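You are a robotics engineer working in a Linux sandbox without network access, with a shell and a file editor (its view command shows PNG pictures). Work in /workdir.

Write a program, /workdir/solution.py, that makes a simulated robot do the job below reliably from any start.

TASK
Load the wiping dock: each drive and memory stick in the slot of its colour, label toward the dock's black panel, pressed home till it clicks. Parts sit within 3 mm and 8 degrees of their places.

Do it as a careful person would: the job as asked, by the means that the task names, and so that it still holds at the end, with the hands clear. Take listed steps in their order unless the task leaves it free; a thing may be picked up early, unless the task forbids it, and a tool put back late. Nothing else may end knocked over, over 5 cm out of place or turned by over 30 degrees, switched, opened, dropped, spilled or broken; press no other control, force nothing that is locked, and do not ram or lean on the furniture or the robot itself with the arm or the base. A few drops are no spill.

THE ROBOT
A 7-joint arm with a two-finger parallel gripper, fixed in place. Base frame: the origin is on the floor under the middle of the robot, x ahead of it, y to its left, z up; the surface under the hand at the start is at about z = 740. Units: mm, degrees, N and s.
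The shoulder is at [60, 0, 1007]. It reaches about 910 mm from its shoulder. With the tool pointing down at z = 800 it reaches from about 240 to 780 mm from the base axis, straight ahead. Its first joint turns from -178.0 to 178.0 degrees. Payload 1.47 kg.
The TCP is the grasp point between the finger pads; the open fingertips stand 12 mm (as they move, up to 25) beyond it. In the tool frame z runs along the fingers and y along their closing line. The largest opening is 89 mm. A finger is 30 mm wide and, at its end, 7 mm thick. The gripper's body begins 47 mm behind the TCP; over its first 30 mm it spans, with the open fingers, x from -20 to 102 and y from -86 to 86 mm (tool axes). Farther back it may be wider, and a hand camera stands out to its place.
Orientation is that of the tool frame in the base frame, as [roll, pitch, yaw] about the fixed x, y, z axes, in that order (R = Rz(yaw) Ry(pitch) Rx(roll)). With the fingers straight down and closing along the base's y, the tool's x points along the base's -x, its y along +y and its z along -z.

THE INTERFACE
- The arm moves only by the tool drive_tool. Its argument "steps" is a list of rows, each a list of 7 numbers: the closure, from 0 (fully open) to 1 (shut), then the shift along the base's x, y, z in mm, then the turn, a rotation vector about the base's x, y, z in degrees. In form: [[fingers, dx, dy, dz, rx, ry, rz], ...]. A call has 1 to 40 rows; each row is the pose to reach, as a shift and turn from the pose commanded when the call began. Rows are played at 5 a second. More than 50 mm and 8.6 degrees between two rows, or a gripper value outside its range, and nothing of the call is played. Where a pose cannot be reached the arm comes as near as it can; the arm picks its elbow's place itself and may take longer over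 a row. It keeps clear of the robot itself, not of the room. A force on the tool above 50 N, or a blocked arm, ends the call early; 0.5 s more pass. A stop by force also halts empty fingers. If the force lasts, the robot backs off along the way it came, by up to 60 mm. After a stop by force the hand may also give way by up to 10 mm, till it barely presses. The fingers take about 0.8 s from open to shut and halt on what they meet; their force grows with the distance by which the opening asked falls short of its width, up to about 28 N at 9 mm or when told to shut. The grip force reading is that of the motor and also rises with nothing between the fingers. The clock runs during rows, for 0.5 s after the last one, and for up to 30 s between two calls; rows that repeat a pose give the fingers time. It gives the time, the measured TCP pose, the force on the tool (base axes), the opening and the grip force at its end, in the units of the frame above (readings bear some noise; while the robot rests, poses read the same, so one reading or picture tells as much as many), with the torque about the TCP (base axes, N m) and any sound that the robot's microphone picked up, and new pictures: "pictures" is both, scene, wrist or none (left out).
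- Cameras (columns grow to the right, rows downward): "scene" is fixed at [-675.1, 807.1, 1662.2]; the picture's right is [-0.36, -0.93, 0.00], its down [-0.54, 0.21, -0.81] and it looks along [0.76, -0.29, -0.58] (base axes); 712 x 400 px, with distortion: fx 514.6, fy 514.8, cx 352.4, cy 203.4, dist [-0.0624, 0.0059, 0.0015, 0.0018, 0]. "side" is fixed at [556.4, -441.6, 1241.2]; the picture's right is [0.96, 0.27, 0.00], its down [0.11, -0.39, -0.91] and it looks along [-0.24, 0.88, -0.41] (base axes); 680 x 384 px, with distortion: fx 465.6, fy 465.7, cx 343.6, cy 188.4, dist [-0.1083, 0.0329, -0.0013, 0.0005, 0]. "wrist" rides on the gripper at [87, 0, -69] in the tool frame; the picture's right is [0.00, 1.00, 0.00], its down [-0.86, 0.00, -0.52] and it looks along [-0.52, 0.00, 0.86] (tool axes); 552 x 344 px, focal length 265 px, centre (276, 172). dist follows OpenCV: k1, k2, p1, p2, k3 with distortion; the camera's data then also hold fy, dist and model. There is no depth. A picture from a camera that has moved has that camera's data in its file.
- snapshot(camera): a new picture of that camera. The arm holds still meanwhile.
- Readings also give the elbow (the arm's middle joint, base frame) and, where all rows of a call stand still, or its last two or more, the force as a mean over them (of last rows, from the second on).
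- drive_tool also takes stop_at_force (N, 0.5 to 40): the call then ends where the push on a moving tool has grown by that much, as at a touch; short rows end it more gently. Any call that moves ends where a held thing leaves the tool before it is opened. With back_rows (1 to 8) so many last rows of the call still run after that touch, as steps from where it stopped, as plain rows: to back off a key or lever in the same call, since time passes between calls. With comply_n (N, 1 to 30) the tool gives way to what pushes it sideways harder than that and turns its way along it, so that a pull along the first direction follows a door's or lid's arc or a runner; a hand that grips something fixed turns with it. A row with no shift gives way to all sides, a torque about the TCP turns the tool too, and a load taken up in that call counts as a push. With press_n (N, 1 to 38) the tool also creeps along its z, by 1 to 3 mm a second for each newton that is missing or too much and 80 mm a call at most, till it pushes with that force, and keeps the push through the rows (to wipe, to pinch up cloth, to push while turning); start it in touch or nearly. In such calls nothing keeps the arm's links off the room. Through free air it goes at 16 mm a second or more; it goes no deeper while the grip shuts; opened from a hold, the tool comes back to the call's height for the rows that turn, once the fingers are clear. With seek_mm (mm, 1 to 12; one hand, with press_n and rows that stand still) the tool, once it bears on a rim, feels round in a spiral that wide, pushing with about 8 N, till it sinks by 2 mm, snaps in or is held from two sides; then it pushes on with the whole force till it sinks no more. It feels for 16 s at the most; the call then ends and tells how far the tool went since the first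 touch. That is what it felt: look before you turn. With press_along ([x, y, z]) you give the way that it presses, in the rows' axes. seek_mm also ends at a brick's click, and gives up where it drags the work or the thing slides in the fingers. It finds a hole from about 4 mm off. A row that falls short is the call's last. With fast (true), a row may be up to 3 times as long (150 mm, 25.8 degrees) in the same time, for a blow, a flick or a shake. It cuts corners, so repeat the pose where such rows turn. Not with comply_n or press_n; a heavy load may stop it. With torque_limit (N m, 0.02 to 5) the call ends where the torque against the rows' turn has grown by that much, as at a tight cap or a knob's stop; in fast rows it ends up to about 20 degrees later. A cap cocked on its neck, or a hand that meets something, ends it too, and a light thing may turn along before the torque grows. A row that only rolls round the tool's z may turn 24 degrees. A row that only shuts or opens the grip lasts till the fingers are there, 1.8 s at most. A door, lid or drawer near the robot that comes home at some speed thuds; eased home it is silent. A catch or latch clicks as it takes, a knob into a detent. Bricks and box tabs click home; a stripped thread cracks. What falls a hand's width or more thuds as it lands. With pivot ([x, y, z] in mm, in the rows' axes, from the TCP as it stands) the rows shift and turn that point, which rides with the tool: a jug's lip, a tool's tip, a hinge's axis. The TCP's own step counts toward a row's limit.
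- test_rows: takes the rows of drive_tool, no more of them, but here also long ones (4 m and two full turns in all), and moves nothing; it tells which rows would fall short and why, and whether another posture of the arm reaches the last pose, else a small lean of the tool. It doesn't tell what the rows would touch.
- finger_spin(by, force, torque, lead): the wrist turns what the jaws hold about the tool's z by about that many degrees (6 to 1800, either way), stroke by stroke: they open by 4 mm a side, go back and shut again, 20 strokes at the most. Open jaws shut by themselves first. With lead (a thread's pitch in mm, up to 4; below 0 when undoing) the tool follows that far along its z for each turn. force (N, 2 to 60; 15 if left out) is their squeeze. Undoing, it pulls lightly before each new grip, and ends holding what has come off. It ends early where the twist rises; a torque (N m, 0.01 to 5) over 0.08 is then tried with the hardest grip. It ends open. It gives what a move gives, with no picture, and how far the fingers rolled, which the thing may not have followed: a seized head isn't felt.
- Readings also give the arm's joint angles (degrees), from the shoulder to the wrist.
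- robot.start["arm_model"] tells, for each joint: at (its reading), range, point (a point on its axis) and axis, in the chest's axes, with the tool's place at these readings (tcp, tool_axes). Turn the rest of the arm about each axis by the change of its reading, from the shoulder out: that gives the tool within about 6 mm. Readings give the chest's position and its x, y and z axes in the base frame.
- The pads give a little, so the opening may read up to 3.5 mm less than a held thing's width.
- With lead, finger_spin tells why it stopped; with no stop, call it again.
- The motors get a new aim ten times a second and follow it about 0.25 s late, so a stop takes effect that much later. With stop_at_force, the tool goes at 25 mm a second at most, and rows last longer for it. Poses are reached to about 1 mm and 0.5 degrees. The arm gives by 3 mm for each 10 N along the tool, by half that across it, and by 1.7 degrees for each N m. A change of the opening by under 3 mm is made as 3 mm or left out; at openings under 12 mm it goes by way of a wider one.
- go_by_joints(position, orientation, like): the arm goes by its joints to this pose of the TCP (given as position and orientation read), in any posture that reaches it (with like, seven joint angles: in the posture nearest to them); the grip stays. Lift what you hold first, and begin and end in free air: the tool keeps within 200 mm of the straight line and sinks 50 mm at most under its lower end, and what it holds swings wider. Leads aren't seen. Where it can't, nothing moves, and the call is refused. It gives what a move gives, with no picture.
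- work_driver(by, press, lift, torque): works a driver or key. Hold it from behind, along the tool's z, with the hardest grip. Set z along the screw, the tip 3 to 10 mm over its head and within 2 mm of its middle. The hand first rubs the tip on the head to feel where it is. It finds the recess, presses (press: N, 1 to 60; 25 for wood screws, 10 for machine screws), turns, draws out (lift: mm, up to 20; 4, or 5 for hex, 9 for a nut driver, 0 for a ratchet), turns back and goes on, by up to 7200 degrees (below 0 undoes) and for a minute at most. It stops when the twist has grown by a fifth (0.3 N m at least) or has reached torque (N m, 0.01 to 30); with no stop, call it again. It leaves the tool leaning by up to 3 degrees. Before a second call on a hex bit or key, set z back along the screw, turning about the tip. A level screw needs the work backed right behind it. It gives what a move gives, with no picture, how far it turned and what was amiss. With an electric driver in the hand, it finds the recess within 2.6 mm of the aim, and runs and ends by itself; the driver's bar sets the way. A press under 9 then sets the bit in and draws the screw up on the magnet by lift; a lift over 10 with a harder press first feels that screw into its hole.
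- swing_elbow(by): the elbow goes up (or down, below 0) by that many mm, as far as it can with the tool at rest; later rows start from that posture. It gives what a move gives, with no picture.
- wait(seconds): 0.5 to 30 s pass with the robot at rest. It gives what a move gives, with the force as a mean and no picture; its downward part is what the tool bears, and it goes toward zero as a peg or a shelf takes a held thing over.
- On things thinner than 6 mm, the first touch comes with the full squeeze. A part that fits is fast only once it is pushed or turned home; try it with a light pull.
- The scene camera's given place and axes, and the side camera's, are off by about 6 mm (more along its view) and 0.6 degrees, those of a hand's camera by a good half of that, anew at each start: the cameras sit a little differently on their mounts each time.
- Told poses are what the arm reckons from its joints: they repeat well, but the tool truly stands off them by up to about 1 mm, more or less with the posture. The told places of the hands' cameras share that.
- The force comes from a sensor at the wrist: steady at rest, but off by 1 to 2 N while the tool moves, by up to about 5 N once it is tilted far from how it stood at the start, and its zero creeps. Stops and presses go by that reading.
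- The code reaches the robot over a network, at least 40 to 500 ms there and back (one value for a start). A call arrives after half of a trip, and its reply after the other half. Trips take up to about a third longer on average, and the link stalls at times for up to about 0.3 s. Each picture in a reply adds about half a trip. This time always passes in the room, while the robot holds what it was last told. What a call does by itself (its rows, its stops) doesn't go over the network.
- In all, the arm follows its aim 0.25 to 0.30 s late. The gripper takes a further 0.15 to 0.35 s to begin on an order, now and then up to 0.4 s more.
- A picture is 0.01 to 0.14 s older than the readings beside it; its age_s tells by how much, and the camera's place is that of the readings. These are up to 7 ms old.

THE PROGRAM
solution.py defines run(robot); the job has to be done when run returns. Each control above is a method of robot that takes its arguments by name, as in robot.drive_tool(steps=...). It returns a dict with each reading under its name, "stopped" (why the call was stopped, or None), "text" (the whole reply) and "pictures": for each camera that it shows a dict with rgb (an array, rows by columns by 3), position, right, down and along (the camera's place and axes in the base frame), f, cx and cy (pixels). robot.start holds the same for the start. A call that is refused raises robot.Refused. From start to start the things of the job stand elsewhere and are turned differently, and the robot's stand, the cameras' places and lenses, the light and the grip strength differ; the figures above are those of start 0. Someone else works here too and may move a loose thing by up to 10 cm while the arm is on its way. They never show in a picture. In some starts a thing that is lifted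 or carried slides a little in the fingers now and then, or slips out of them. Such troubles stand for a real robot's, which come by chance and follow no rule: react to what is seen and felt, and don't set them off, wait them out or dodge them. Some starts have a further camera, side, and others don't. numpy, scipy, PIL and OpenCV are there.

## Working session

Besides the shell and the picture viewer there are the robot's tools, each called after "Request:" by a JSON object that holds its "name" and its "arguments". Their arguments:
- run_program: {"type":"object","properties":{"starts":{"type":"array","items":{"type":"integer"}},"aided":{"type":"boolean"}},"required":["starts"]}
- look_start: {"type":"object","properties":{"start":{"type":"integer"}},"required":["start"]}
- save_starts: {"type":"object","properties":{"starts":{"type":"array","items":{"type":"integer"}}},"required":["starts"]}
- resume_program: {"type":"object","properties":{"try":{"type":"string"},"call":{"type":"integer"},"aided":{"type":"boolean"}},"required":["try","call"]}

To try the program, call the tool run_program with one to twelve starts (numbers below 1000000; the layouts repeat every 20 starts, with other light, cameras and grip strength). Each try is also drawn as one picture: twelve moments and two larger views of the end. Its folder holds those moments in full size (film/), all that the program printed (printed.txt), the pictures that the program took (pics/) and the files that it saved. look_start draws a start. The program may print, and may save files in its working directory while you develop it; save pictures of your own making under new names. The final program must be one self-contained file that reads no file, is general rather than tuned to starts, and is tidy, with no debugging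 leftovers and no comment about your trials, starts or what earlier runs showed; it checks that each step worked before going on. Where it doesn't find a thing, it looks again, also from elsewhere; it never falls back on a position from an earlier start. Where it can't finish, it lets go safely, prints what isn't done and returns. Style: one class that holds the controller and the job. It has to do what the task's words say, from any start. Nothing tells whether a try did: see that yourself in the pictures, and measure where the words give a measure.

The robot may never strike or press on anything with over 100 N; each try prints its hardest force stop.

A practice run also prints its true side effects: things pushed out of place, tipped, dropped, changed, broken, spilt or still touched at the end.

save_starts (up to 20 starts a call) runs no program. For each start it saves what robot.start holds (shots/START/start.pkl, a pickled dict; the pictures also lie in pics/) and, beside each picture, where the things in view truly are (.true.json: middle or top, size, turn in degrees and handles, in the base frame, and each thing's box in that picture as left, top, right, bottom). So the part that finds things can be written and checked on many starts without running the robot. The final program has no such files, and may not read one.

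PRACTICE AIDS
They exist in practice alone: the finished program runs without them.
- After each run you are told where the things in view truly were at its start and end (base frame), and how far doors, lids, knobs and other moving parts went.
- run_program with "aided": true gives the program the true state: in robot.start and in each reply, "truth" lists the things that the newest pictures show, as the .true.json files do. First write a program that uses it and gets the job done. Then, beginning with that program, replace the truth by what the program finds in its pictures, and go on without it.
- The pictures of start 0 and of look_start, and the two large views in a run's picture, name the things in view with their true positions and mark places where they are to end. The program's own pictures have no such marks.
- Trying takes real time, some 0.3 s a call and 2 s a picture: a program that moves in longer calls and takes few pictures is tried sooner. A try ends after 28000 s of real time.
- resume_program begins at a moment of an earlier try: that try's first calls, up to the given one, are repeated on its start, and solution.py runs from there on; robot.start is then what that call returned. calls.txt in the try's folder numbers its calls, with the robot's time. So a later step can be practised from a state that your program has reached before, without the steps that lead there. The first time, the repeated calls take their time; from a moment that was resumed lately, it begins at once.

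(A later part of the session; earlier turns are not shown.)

View /workdir/pics/a.png

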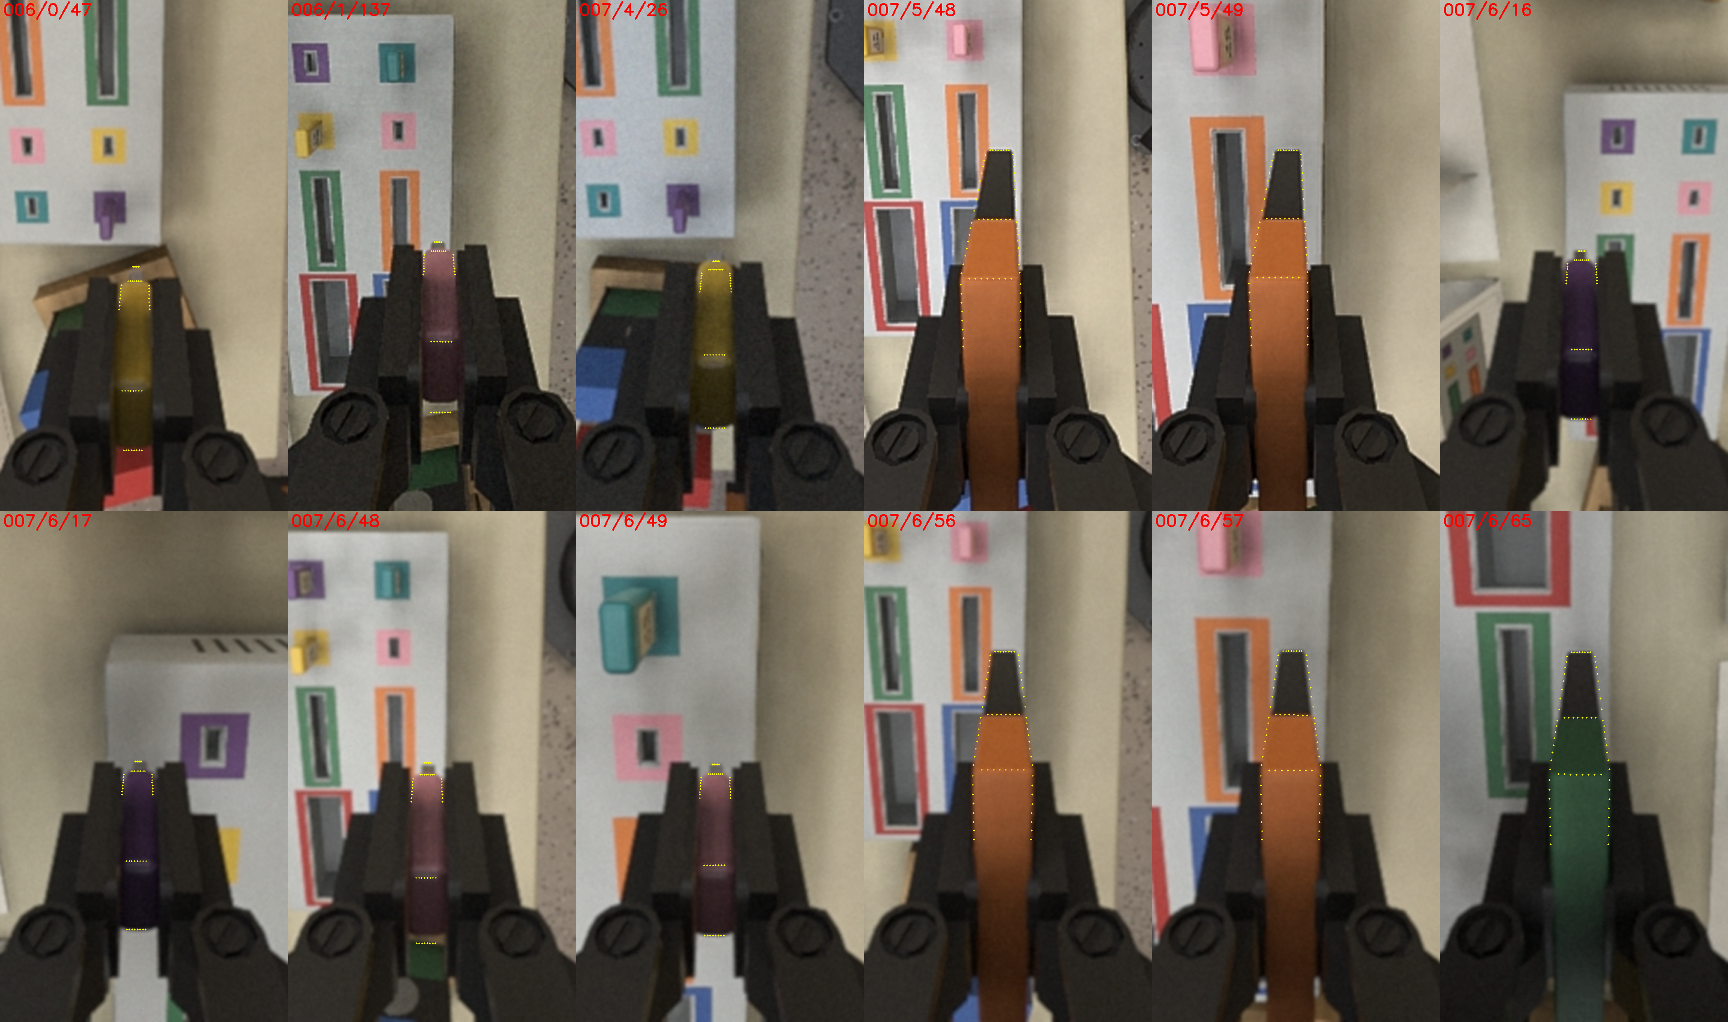

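```bash
cd /workdir && ls && wc -l src/*.py && cat src/vision.py
```

```text
__pycache__
cal.pkl
cal2.pkl
col.py
col2.py
g.py
geo1.py
held.py
lab.py
lg.sh
mk.sh
mont.py
ov.py
pics
reach.py
reach2.py
runs
sh.py
shots
slips.py
solution.py
src
start0
tour.py
vt.py
vt2.py
vt3.py
vt4.py
  389 src/core.py
   52 src/dev.py
   70 src/exp1.py
  536 src/vision.py
 1047 total
"""Load the wiping dock: every drive and memory stick into the slot of its colour.

Lengths are in mm, angles in degrees, forces in N.  A part's own frame has its
origin in the middle of its top, x along its width, z up and its label toward -y.
The dock's frame has its origin in the middle of its top and its black panel
toward -y, so a part that sits right has the dock's yaw.
"""
from types import SimpleNamespace as Record

import cv2
import numpy as np
from scipy.optimize import least_squares
from scipy.spatial.transform import Rotation

UP = np.array([0.0, 0.0, 1.0])
TABLE = 740.0
DOCK_SIZE = np.array([320.0, 140.0, 62.0])

DOWNWARD = np.diag([1.0, -1.0, -1.0])
PAD_CENTRE = 8.0
CAMERA_PLACE = np.array([87.0, 0.0, -69.0])
CAMERA_AXES = Rotation.from_euler("zy", [90, -31.15], degrees=True).as_matrix()

# band: height of the coloured piece; stand: its top over the table while in the holder;
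# depth: how far it goes into the dock; rim: the coloured frame round its slot.
STICK = Record(name="memory stick", width=18.1, thick=8.0, height=56.0, band=44.0, edge=1.8,
               stand=74.0, depth=12.0, rim=(27.0, 25.5), sink=4.0)
LAPTOP = Record(name="laptop drive", width=69.8, thick=9.7, height=100.0, band=28.0, edge=0.0,
                stand=110.0, depth=28.0, rim=(85.4, 30.9), sink=14.0)
DESKTOP = Record(name="desktop drive", width=101.8, thick=26.1, height=147.0, band=41.2, edge=0.0,
                 stand=157.0, depth=40.0, rim=(117.1, 47.3), sink=15.0)

# Kind of part and place of its slot on the dock.
SLOTS = {
    "purple": (STICK, (127, 30)), "yellow": (STICK, (79, 30)),
    "teal": (STICK, (127, -30)), "pink": (STICK, (79, -30)),
    "orange": (LAPTOP, (7, -30)), "green": (LAPTOP, (7, 30)),
    "blue": (DESKTOP, (-96, -30)), "red": (DESKTOP, (-96, 30)),
}

# Each colour as a line through the chroma plane, from its lit to its shaded look.
CHROMA = {
    "purple": [(0.16, -0.20), (0.25, -0.22), (0.26, -0.10)],
    "yellow": [(0.08, 0.48), (0.13, 0.75), (0.19, 1.05)],
    "teal": [(-0.25, -0.15), (-0.33, -0.15), (-0.47, -0.28)],
    "pink": [(0.19, 0.05), (0.28, 0.13), (0.34, 0.32)],
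    "orange": [(0.34, 0.56), (0.39, 0.70), (0.44, 0.95)],
    "green": [(-0.26, 0.04), (-0.32, 0.07), (-0.33, 0.17)],
    "blue": [(-0.07, -0.30), (-0.15, -0.40), (-0.20, -0.48)],
    "red": [(0.54, 0.33), (0.66, 0.43), (0.82, 0.55)],
}

SIDES = np.array([[1.0, 0, 0], [-1, 0, 0], [0, 1, 0], [0, -1, 0]])


# ---------------------------------------------------------------- geometry

def wrap(angle):
    return (angle + 180.0) % 360.0 - 180.0


def turn(axis, angle):
    return Rotation.from_euler(axis, angle, degrees=True).as_matrix()


def level(angle):
    """The level unit vector at this angle from the base's x."""
    return np.array([np.cos(np.radians(angle)), np.sin(np.radians(angle)), 0.0])


def placed(points, pose):
    """Points of an upright thing at pose (x, y, z, yaw), in the base frame."""
    return np.asarray(points, float) @ turn("z", pose[3]).T + pose[:3]


def box_corners(half_x, half_y, low, high):
    return np.array([[x, y, z] for x in (-half_x, half_x) for y in (-half_y, half_y)
                     for z in (low, high)], float)


# ---------------------------------------------------------------- pictures

def make_view(picture, opening, mount=np.zeros(6), white=None):
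    """A wrist picture with its camera; mount corrects the told camera by a shift and a turn."""
    told = Rotation.from_matrix(np.array([picture[k] for k in ("right", "down", "along")]).T)
    view = Record(rgb=np.asarray(picture["rgb"], np.float32), told_axes=told.as_matrix(),
                  told_place=np.array(picture["position"], float), f=picture["f"],
                  centre=np.array([picture["cx"], picture["cy"]]) - 0.5, likeness={},
                  source=(picture, opening))
    view.axes, view.place = mounted(view, mount)
    view.tool_axes = view.told_axes @ CAMERA_AXES.T
    view.tool_place = view.told_place - view.tool_axes @ CAMERA_PLACE
    view.clear = np.ones(view.rgb.shape[:2], np.float32)
    view.clear[[0, 1, -2, -1]] = view.clear[:, [0, 1, -2, -1]] = 0
    for side in (-1, 1):
        finger = np.array([[x, side * (opening / 2 + y), z] for x in (-16, 16)
                           for y, z in ((0, 26), (10, 26), (0, -47), (38, -47))])
        hide(view, finger @ view.tool_axes.T + view.tool_place)
    smooth = cv2.GaussianBlur(view.rgb, (0, 0), 0.7)
    if white is None:
        light = smooth.min(axis=2)
        white = np.median(smooth[light >= np.percentile(light, 95)], axis=0)
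    logs = np.log((smooth + 4) / (white + 4)).astype(np.float32)
    view.chroma = logs @ np.array([[0.7071, 0.4082], [-0.7071, 0.4082], [0, -0.8165]], np.float32)
    view.light = (smooth / white).max(axis=2).astype(np.float32)
    return view


def mounted(view, mount):
    return (view.told_axes @ Rotation.from_rotvec(mount[3:], degrees=True).as_matrix(),
            view.told_place + view.told_axes @ mount[:3])


def project(view, points, camera=None):
    axes, place = camera or (view.axes, view.place)
    local = (points - place) @ axes
    return local[..., :2] / np.maximum(local[..., 2:], 1.0) * view.f + view.centre


def hide(view, points):
    """Leave out of a view what lies behind the body with these corners."""
    if ((points - view.place) @ view.axes[:, 2]).min() > 10:
        pixels = np.clip(project(view, points), -3000, 3000).round().astype(np.int32)
        cv2.fillConvexPoly(view.clear, cv2.convexHull(pixels), 0)


def on_plane(view, pixels, height):
    """Where the rays through these pixels meet a level plane."""
    flat = (np.asarray(pixels, float) - view.centre) / view.f
    rays = np.concatenate([flat, np.ones_like(flat[..., :1])], axis=-1) @ view.axes.T
    return view.place + rays * (height - view.place[2]) / np.minimum(rays[..., 2:], -1e-3)


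def sample(image, pixels):
    """The image at any array of pixel places; zero outside it."""
    flat = np.clip(pixels.reshape(-1, 2), -9, 9999).astype(np.float32)
    count = len(flat)
    grid = np.zeros((count // 1024 + 1, 1024, 2), np.float32)
    grid.reshape(-1, 2)[:count] = flat
    values = cv2.remap(image, grid, None, cv2.INTER_LINEAR)
    return values.reshape(-1, *image.shape[2:])[:count].reshape(pixels.shape[:-1] + image.shape[2:])


def likeness(view, colour):
    """For each pixel, from 0 to 1, how much it looks like this colour."""
    if colour not in view.likeness:
        line = np.array(CHROMA[colour], np.float32)
        distance = np.full(view.light.shape, np.inf, np.float32)
        for start, step in zip(line, np.diff(line, axis=0)):
            offset = view.chroma - start
            along = np.clip(offset @ step / (step @ step), 0, 1)
            distance = np.minimum(distance, np.linalg.norm(offset - along[..., None] * step, axis=2))
        view.likeness[colour] = (np.clip((0.115 - distance) / 0.06, 0, 1)
                                 * np.clip((view.light - 0.12) / 0.06, 0, 1))
    return view.likeness[colour]


def find_edges(view, colour, pixels, normals, reach):
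    """Along each outward normal, the point where the colour ends, and whether it is there."""
    steps = np.arange(-reach - 2.5, reach + 2.51, 0.25)
    lines = pixels[:, None] + normals[:, None] * steps[:, None]
    rgb, like = sample(view.rgb, lines), sample(likeness(view, colour), lines)
    middle = steps[10:-10]
    drop = np.maximum(like[:, :-20], like[:, 4:-16]) - np.minimum(like[:, 20:], like[:, 16:-4])
    slope = np.linalg.norm(rgb[:, 4:] - rgb[:, :-4], axis=2)
    merit = slope[:, 8:-8] * np.clip(drop, 0, 1)
    best = merit.argmax(axis=1)
    rows = np.arange(len(pixels))[:, None]
    window = best[:, None] + 8 + np.arange(-6, 7)
    weight = np.clip(slope[rows, window] - 0.4 * slope[rows, window[:, 6:7]], 0, None)
    offset = (weight * steps[2:-2][window]).sum(axis=1) / (weight.sum(axis=1) + 1e-9)
    seen = sample(view.clear, lines).min(axis=1) > 0.99
    found = seen & (merit.max(axis=1) > 3) & (drop[rows[:, 0], best] > 0.35) & (abs(offset) <= middle[-1])
    return pixels + normals * offset[:, None], found, seen


def image_normals(view, points, tangents, outward):
    pixels = project(view, points)
    normals = (project(view, points + tangents) - pixels)[:, ::-1] * [1, -1]
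    normals /= np.linalg.norm(normals, axis=1, keepdims=True) + 1e-9
    side = np.sign(((project(view, points + outward) - pixels) * normals).sum(axis=1))
    return pixels, normals * side[:, None]


# ---------------------------------------------------------------- the dock

def rim_outline(colour):
    """Points round a slot's coloured rim, with their outward directions."""
    kind, slot = SLOTS[colour]
    size = np.array([*kind.rim, 0.0])
    points, outward = [], []
    for side in SIDES:
        along = np.cross(UP, side)
        length = abs(along @ size)
        for share in np.linspace(-0.38, 0.38, int(length / 4)):
            points.append(np.array([*slot, 0.0]) + side * size / 2 + along * share * length)
            outward.append(side)
    return np.array(points), np.array(outward)


RIMS = {colour: rim_outline(colour) for colour in SLOTS}


def rim_edges(view, pose, reach):
    """The rim points that are found in a view: in the dock's frame, as pixels, with normals."""
    found_points, found_pixels, found_normals = [], [], []
    axes = turn("z", pose[3])
    for colour, (points, outward) in RIMS.items():
        outward = outward @ axes.T
        pixels, normals = image_normals(view, placed(points, pose), np.cross(UP, outward), outward)
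        edges, found, _ = find_edges(view, colour, pixels, normals, reach)
        beyond = edges + 2.5 * normals
        found &= (np.linalg.norm(sample(view.chroma, beyond), axis=1) < 0.15) & (sample(view.light, beyond) > 0.45)
        found_points.append(points[found])
        found_pixels.append(edges[found])
        found_normals.append(normals[found])
    return np.vstack(found_points), np.vstack(found_pixels), np.vstack(found_normals)


def fit_dock(views, pose, mount, calibrate=False, reaches=(5, 3, 2)):
    """Refine the dock's pose on its rims; to calibrate, also its height and the camera's mount."""
    start = np.concatenate([pose, [0.0], mount])
    free = np.ones(11, bool) if calibrate else np.array([1, 1, 0, 1, 1] + [0] * 6, bool)
    state, misses = start.copy(), np.zeros(0)

    def residuals(values):
        state[free] = values
        parts = [((project(view, placed(points, state), mounted(view, state[5:])) - pixels) * normals).sum(axis=1)
                 + state[4] for view, (points, pixels, normals) in zip(views, edges)]
        return np.concatenate(parts + [state[4:5], 0.05 * state[5:8], state[8:], 0.2 * (state[2:3] - start[2:3])])

    for reach in reaches:
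        for view in views:
            view.axes, view.place = mounted(view, state[5:])
        edges = [rim_edges(view, state[:4], reach) for view in views]
        if sum(len(e[0]) for e in edges) < 20:
            return Record(pose=np.array(pose), mount=mount, support=0)
        result = least_squares(residuals, state[free], loss="cauchy", f_scale=reach / 6)
        misses = residuals(result.x)[:-8]
    return Record(pose=state[:4].copy(), mount=state[5:].copy(), support=int((abs(misses) < 0.7).sum()))


def search_dock(view, height):
    """The likeliest pose of the dock in a view and its score, by its pattern of colours."""
    cell, cells = 4.0, 260
    middle = on_plane(view, view.centre, height)
    chroma = view.chroma * np.clip((view.light - 0.2) / 0.2, 0, 1)[..., None]
    chroma = chroma / np.maximum(np.linalg.norm(chroma, axis=2, keepdims=True), 0.3)
    size = (DOCK_SIZE[1::-1] / cell).astype(int)
    pattern = np.zeros((*size, 2), np.float32)
    spots = (np.stack(np.meshgrid(*map(np.arange, size[::-1])), axis=-1) + 0.5) * cell - DOCK_SIZE[:2] / 2
    for colour, (kind, slot) in SLOTS.items():
        offset = abs(spots - slot)
        rim = (offset < np.array(kind.rim) / 2).all(axis=2) & ~(offset < np.array(kind.rim) / 2 - [6, 8]).all(axis=2)
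        pattern[rim] = CHROMA[colour][1] / np.linalg.norm(CHROMA[colour][1])
    pattern -= pattern.mean(axis=(0, 1))
    steps = (np.arange(cells) - (cells - 1) / 2) * cell
    grid = np.stack([*np.meshgrid(steps, steps), np.zeros((cells, cells))], axis=-1)
    best_score, best_pose = -1.0, None
    for yaw in np.arange(-180, 180, 3.0):
        frame = np.array([*middle, yaw])
        plan = sample(chroma, project(view, placed(grid, frame)))
        scores = cv2.matchTemplate(plan, pattern, cv2.TM_CCORR) / (pattern ** 2).sum()
        _, score, _, corner = cv2.minMaxLoc(scores)
        if score > best_score:
            centre = steps[list(corner)] + (size[::-1] - 1) * cell / 2
            best_score, best_pose = score, np.array([*placed([*centre, 0], frame), yaw])
    return best_pose, best_score


def dock_white(views, pose):
    """The colour of the dock's white top, as this camera shows it."""
    points = placed([[x, y, 0] for x in range(-150, 151, 10) for y in (-62, 0, 62)], pose)
    colours = []
    for view in views:
        pixels = project(view, points)
        colours.append(sample(view.rgb, pixels)[sample(view.clear, pixels) > 0.99])
    return np.median(np.vstack(colours), axis=0)


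# ---------------------------------------------------------------- the parts

def silhouette(view, kind, axes, origin):
    """Points on the outline of a part's coloured piece (own frame), with their image normals."""
    corners = box_corners(kind.width / 2 - kind.edge, kind.thick / 2 - kind.edge, kind.edge - kind.band, -kind.edge)
    pixels = project(view, corners @ axes.T + origin)
    hull = cv2.convexHull(pixels.astype(np.float32), returnPoints=False)[:, 0]
    points, normals = [np.zeros((0, 3))], [np.zeros((0, 2))]
    for first, second in zip(hull, np.roll(hull, -1)):
        step = pixels[second] - pixels[first]
        length = np.linalg.norm(step)
        if length > 3:
            normal = step[::-1] * [1, -1] / length
            normal *= np.sign(normal @ (pixels[first] - pixels.mean(axis=0)))
            shares = np.linspace(0.12, 0.88, int(np.clip(length / 2, 3, 30)))
            points.append(corners[first] + shares[:, None] * (corners[second] - corners[first]))
            normals.append(np.tile(normal, (len(shares), 1)))
    return np.vstack(points), np.vstack(normals)


def fit_part(views, colour, frame, state, spread, reaches=(4, 3, 2)):
    """Refine state, for which frame(state) gives a part's axes and origin, on its outline.

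    spread says how far each value is expected to lie from where it starts.
    Returns the state and the share of the outline in view that agrees with it.
    """
    kind = SLOTS[colour][0]
    start = state = np.array(state, float)

    def outline(view, points, normals, state):
        axes, origin = frame(state)
        points = points @ axes.T + origin
        rounding = kind.edge * view.f / np.maximum((points - view.place) @ view.axes[:, 2], 1.0)
        return project(view, points) + normals * rounding[:, None]

    def residuals(state):
        parts = [((outline(view, points, normals, state) - pixels) * normals).sum(axis=1)
                 for view, points, normals, pixels in edges]
        return np.concatenate(parts + [0.5 * (state - start) / spread])

    for reach in reaches:
        edges, in_view = [], 0
        for view in views:
            points, normals = silhouette(view, kind, *frame(state))
            pixels, found, seen = find_edges(view, colour, outline(view, points, normals, state), normals, reach)
            edges.append((view, points[found], normals[found], pixels[found]))
            in_view += seen.sum()
        if sum(len(e[1]) for e in edges) < 8:
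            return start, 0.0
        state = least_squares(residuals, state, loss="cauchy", f_scale=max(0.6, reach / 4)).x
    return state, (abs(residuals(state)[:-len(state)]) < 1.2).sum() / in_view


def standing_scores(views, colour, places, yaw):
    """How well a part that stands with its top at each of these places fills its colour."""
    kind = SLOTS[colour][0]
    half = np.array([kind.width, kind.thick, 0]) / 2
    axes = turn("z", yaw)
    top = np.array([[x, y, 0] for x in np.linspace(-0.8, 0.8, 7) for y in (-0.55, 0.55)]) * half
    total, weight = np.zeros(len(places)), np.zeros(len(places))
    for view in views:
        like = likeness(view, colour)
        inside = project(view, places[:, None] + top @ axes.T)
        seen = sample(view.clear, inside).mean(axis=1)
        score = sample(like, inside).sum(axis=1) / len(top) / np.maximum(seen, 0.5)
        for side in SIDES:
            along = np.cross(UP, side) * half
            edge = (side * half + np.array([-0.7, 0, 0.7])[:, None] * along) @ axes.T
            facing = ((view.place - places - edge[1]) @ (axes @ side) > 0)[:, None, None]
            outside = places[:, None] + edge + 3.5 * (axes @ side) - facing * kind.band * UP
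            score -= 0.3 * sample(like, project(view, outside)).mean(axis=1)
        total += score * seen ** 2
        weight += seen ** 2
    return total / (weight + 0.15)


def find_standing(views, colour, table, near=None, radius=np.inf):
    """The pose of a part that stands in its holder (yaw up to a half turn), or None."""
    kind = SLOTS[colour][0]
    height = table + kind.stand
    places = [np.zeros((0, 3))]
    for view in views:
        solid = cv2.erode(likeness(view, colour) * view.clear, np.ones((2, 2), np.uint8)) > 0.6
        places.append(on_plane(view, np.argwhere(solid)[:, ::-1] - 0.5, height))
    cell = 1.5 + kind.thick / 12
    places = np.unique(np.round(np.vstack(places) / cell), axis=0) * cell
    places[:, 2] = height
    places = places[np.linalg.norm(places[:, :2], axis=1) < 900]
    if near is not None:
        places = places[np.linalg.norm(places[:, :2] - near[:2], axis=1) < radius]
    if len(places) == 0:
        return None
    hits = sum(sample(likeness(view, colour), project(view, places)) for view in views)
    sights = sum(sample(view.clear, project(view, places)) for view in views)
    places = places[hits >= 0.5 * sights]
    if len(places) == 0:
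        return None
    yaws = np.arange(0, 180, 15.0 if kind is STICK else 5.0)
    scores = np.array([standing_scores(views, colour, places, yaw) for yaw in yaws])
    best = None
    for _ in range(4):
        row, column = np.unravel_index(scores.argmax(), scores.shape)
        if scores[row, column] < 0.35:
            break
        found = refine_standing(views, colour, np.array([*places[column], yaws[row]]))
        if best is None or found.quality > best.quality:
            best = found
        scores[:, np.linalg.norm(places - places[column], axis=1) < 15] = 0
    return best


def refine_standing(views, colour, pose, yaw_spread=10.0):
    height = pose[2]
    state, share = fit_part(views, colour, lambda s: (turn("z", s[2]), np.array([s[0], s[1], height])),
                            pose[[0, 1, 3]], np.array([10.0, 10.0, yaw_spread]))
    pose = np.array([state[0], state[1], height, state[2]])
    fill = standing_scores(views, colour, pose[None, :3], pose[3])[0]
    return Record(pose=pose, share=share, fill=fill, quality=share * max(fill, 0.0))


def label_evidence(views, colour, pose):
    """Above 0 where the label of a part at this pose is toward its -y, below 0 where it is opposite."""
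    kind = SLOTS[colour][0]

    def patch(image, view, side, across, down):
        points = [[sign * x * kind.width, side * kind.thick / 2, -z] for sign in (-1, 1)
                  for x in np.linspace(*across, 5) for z in np.linspace(*down, 9)]
        pixels = project(view, placed(points, pose))
        return sample(image, pixels[sample(view.clear, pixels) > 0.99])

    paleness = []
    for side in (-1, 1):
        view = max(views, key=lambda view: side * view.place @ level(pose[3] + 90))
        if kind is STICK:
            label = patch(view.rgb, view, side, (0.03, 0.27), (11, 31))
            plain = patch(view.chroma, view, side, (0.03, 0.27), (11, 31))
        else:
            label = patch(view.light, view, side, (0.27, 0.37), (kind.band + 5, 1.8 * kind.band))
            plain = patch(view.light, view, side, (0.1, 0.37), (0.35 * kind.band, 0.8 * kind.band))
        if min(len(label), len(plain)) < 30:
            return 0.0
        if kind is STICK:
            hue = np.array(CHROMA[colour][0])
            paleness.append(np.log(np.percentile(label.min(axis=1), 70) + 4) - np.median(plain @ hue) / (hue @ hue))
        else:
            paleness.append(np.log(np.median(label) / np.median(plain)))
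    return paleness[0] - paleness[1]


# ---------------------------------------------------------------- the part in the hand

def held_frame(view, grip):
    """Axes (x toward the camera's side) and origin of the part in the fingers.

    A grip is the TCP's place in that frame and the tool's tilt against the part.
    """
    axes = view.tool_axes @ turn("y", -grip[3]) @ DOWNWARD
    return axes, view.tool_place - grip[:3] @ axes.T


def held_model(kind):
    """What the camera sees of a held part: edges across it, edges along it, and lines on its faces."""
    x, y = kind.width / 2, kind.thick / 2

    def across(*places):
        return np.array([np.linspace((a, -share * y, z), (a, share * y, z), 8) for a, z, share in places])

    if kind is STICK:
        cut = 0.3 * kind.edge
        return Record(across=across((cut - x, -cut, 0.5), (x - cut, -cut, 0.5), (x - cut, cut - kind.band, 0.5),
                                    (6.0, -kind.height, 0.25)),
                      along=np.array([np.linspace((x - 1, side * y, 14 - kind.band), (x - 1, side * y, 2 - kind.band), 8)
                                      for side in (-1, 1)]),
                      coloured=across(*[(x, -z, 0.4) for z in (4, 15, 30, 41)]),
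                      dark=np.zeros((0, 8, 3)),
                      beyond=across((x + 2, -kind.height - 3, 0.8), (-x - 3, 0, 0.4)))
    body = kind.band + np.array([0.08, 0.5, 0.9]) * (kind.height - kind.band)
    sides = [((x, -2), (x, 2 - kind.band)), ((x, -body[0]), (x, -body[2])), ((x - 1, 0), (22, 0))]
    return Record(across=across(*[(x, z, 0.7) for z in (0, -kind.band, -kind.height)]),
                  along=np.array([np.linspace((a, side * y, b), (c, side * y, d), 8)
                                  for (a, b), (c, d) in sides for side in (-1, 1)]),
                  coloured=across((x - 4, 0, 0.7), (x, -0.2 * kind.band, 0.7), (x, -0.8 * kind.band, 0.7)),
                  dark=across(*[(x, -z, 0.7) for z in body]),
                  beyond=across((x + 3, -kind.height, 0.7)))


def held_pixels(view, kind, points, places, tilt):
    """Where a held part's points show for each of these places of the TCP.

    Where the top hides a drive's narrow side, that side's points fall on the top's edge.
    """
    axes = view.tool_axes @ turn("y", -tilt) @ DOWNWARD
    points = np.repeat(points[None], len(places), axis=0)
    points[(view.place - view.tool_place) @ axes[:, 0] + places[:, 0] < kind.width / 2, ..., 2] = 0
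    return project(view, (points - places[:, None, None]) @ axes.T + view.tool_place)


def fit_held(view, colour, grip):
    """The grip as a view shows it, for a part that may have slid and turned about the pads since it was taken."""
    kind = SLOTS[colour][0]
    model = held_model(kind)
    logs = cv2.GaussianBlur(np.log(view.rgb + 15), (0, 0), 1.0)
    slopes = [np.linalg.norm(slope, axis=2) for slope in np.gradient(logs, axis=(0, 1))]
    hue = np.array(CHROMA[colour][1], np.float32)
    agreement = view.chroma @ hue / np.linalg.norm(hue) / np.maximum(np.linalg.norm(view.chroma, axis=2), 0.2)
    coloured = np.clip((agreement - 0.5) / 0.4, 0, 1)
    dark = np.clip((0.6 - view.light) / 0.2, 0, 1) * np.clip((0.6 - np.linalg.norm(view.chroma, axis=2)) / 0.2, 0, 1)
    cues = [(model.across, slopes[0] / (slopes[0] + 0.06), 1.0), (model.along, slopes[1] / (slopes[1] + 0.06), 0.5),
            (model.coloured, coloured, 0.3), (model.dark, dark, 0.3),
            (model.beyond, np.clip(view.light / 0.5, 0, 1) * (1 - likeness(view, colour)), 0.4)]

    def on_centre_line(tilt):
        return grip[0] - PAD_CENTRE * (np.sin(np.radians(tilt)) - np.sin(np.radians(grip[3])))

    slides = np.array([[x, 0, z] for x in (-1.4, -0.7, 0, 0.7, 1.4) for z in np.arange(-5, 30 - grip[2], 0.8)])
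    best_score, state = -np.inf, None
    for tilt in grip[3] + np.arange(-26, 26.1, 0.4):
        places = slides + [on_centre_line(tilt), 0, grip[2]]
        scores = sum(weight * sample(image, held_pixels(view, kind, points, places, tilt)).mean(axis=2).sum(axis=1)
                     for points, image, weight in cues if len(points))
        scores -= 0.05 * abs(slides[:, 0]) + 0.003 * abs(slides[:, 2]) + 0.005 * abs(tilt - grip[3])
        if scores.max() > best_score:
            best_score, state = scores.max(), np.array([*places[scores.argmax()], tilt, 0.0])

    edges = np.concatenate([model.across, model.along])
    lengthwise = np.arange(len(edges)) >= len(model.across)
    for reach in (2.0, 1.5):
        pixels = held_pixels(view, kind, edges, state[None, :3], state[3])[0]
        normals = (pixels[:, -1] - pixels[:, 0])[:, ::-1] * [1, -1]
        normals /= np.linalg.norm(normals, axis=1, keepdims=True) + 1e-9
        normals[lengthwise] *= np.sign(normals[lengthwise, :1] * edges[lengthwise, 0, 1:2])
        normals = np.repeat(normals, edges.shape[1], axis=0)
        found, trust = strongest_edges(view, pixels.reshape(-1, 2), normals, reach)

        def residuals(state):
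            pixels = held_pixels(view, kind, edges, state[None, :3], state[3]).reshape(-1, 2)
            misses = ((pixels - found) * normals).sum(axis=1) + state[4] * np.repeat(lengthwise, edges.shape[1])
            return np.concatenate([trust * np.arcsinh(misses / 0.5) * 0.5,
                                   [state[0] - on_centre_line(state[3]), state[1], 4 * state[4]]])

        state = least_squares(residuals, state).x
    return Record(grip=state[:4], bias=state[4], score=best_score / sum(len(points) * weight for points, _, weight in cues),
                  misses=residuals(state)[:-3].reshape(len(edges), -1).mean(axis=1), pixels=held_pixels(view, kind, edges, state[None, :3], state[3])[0])


def strongest_edges(view, pixels, normals, reach):
    """Along each normal, the point where the picture changes most, and how far to trust it."""
    steps = np.arange(-reach - 2, reach + 2.01, 0.25)
    rgb = sample(view.rgb, pixels[:, None] + normals[:, None] * steps[:, None])
    slope = np.linalg.norm(rgb[:, 4:] - rgb[:, :-4], axis=2)
    rows = np.arange(len(pixels))[:, None]
    window = slope[:, 6:-6].argmax(axis=1)[:, None] + np.arange(13)
    peak = slope[rows, window[:, 6:7]]
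    weight = np.clip(slope[rows, window] - 0.4 * peak, 0, None)
    offset = (weight * steps[2:-2][window]).sum(axis=1) / (weight.sum(axis=1) + 1e-9)
    return pixels + normals * offset[:, None], np.clip((peak[:, 0] - 4) / 12, 0, 1)
```

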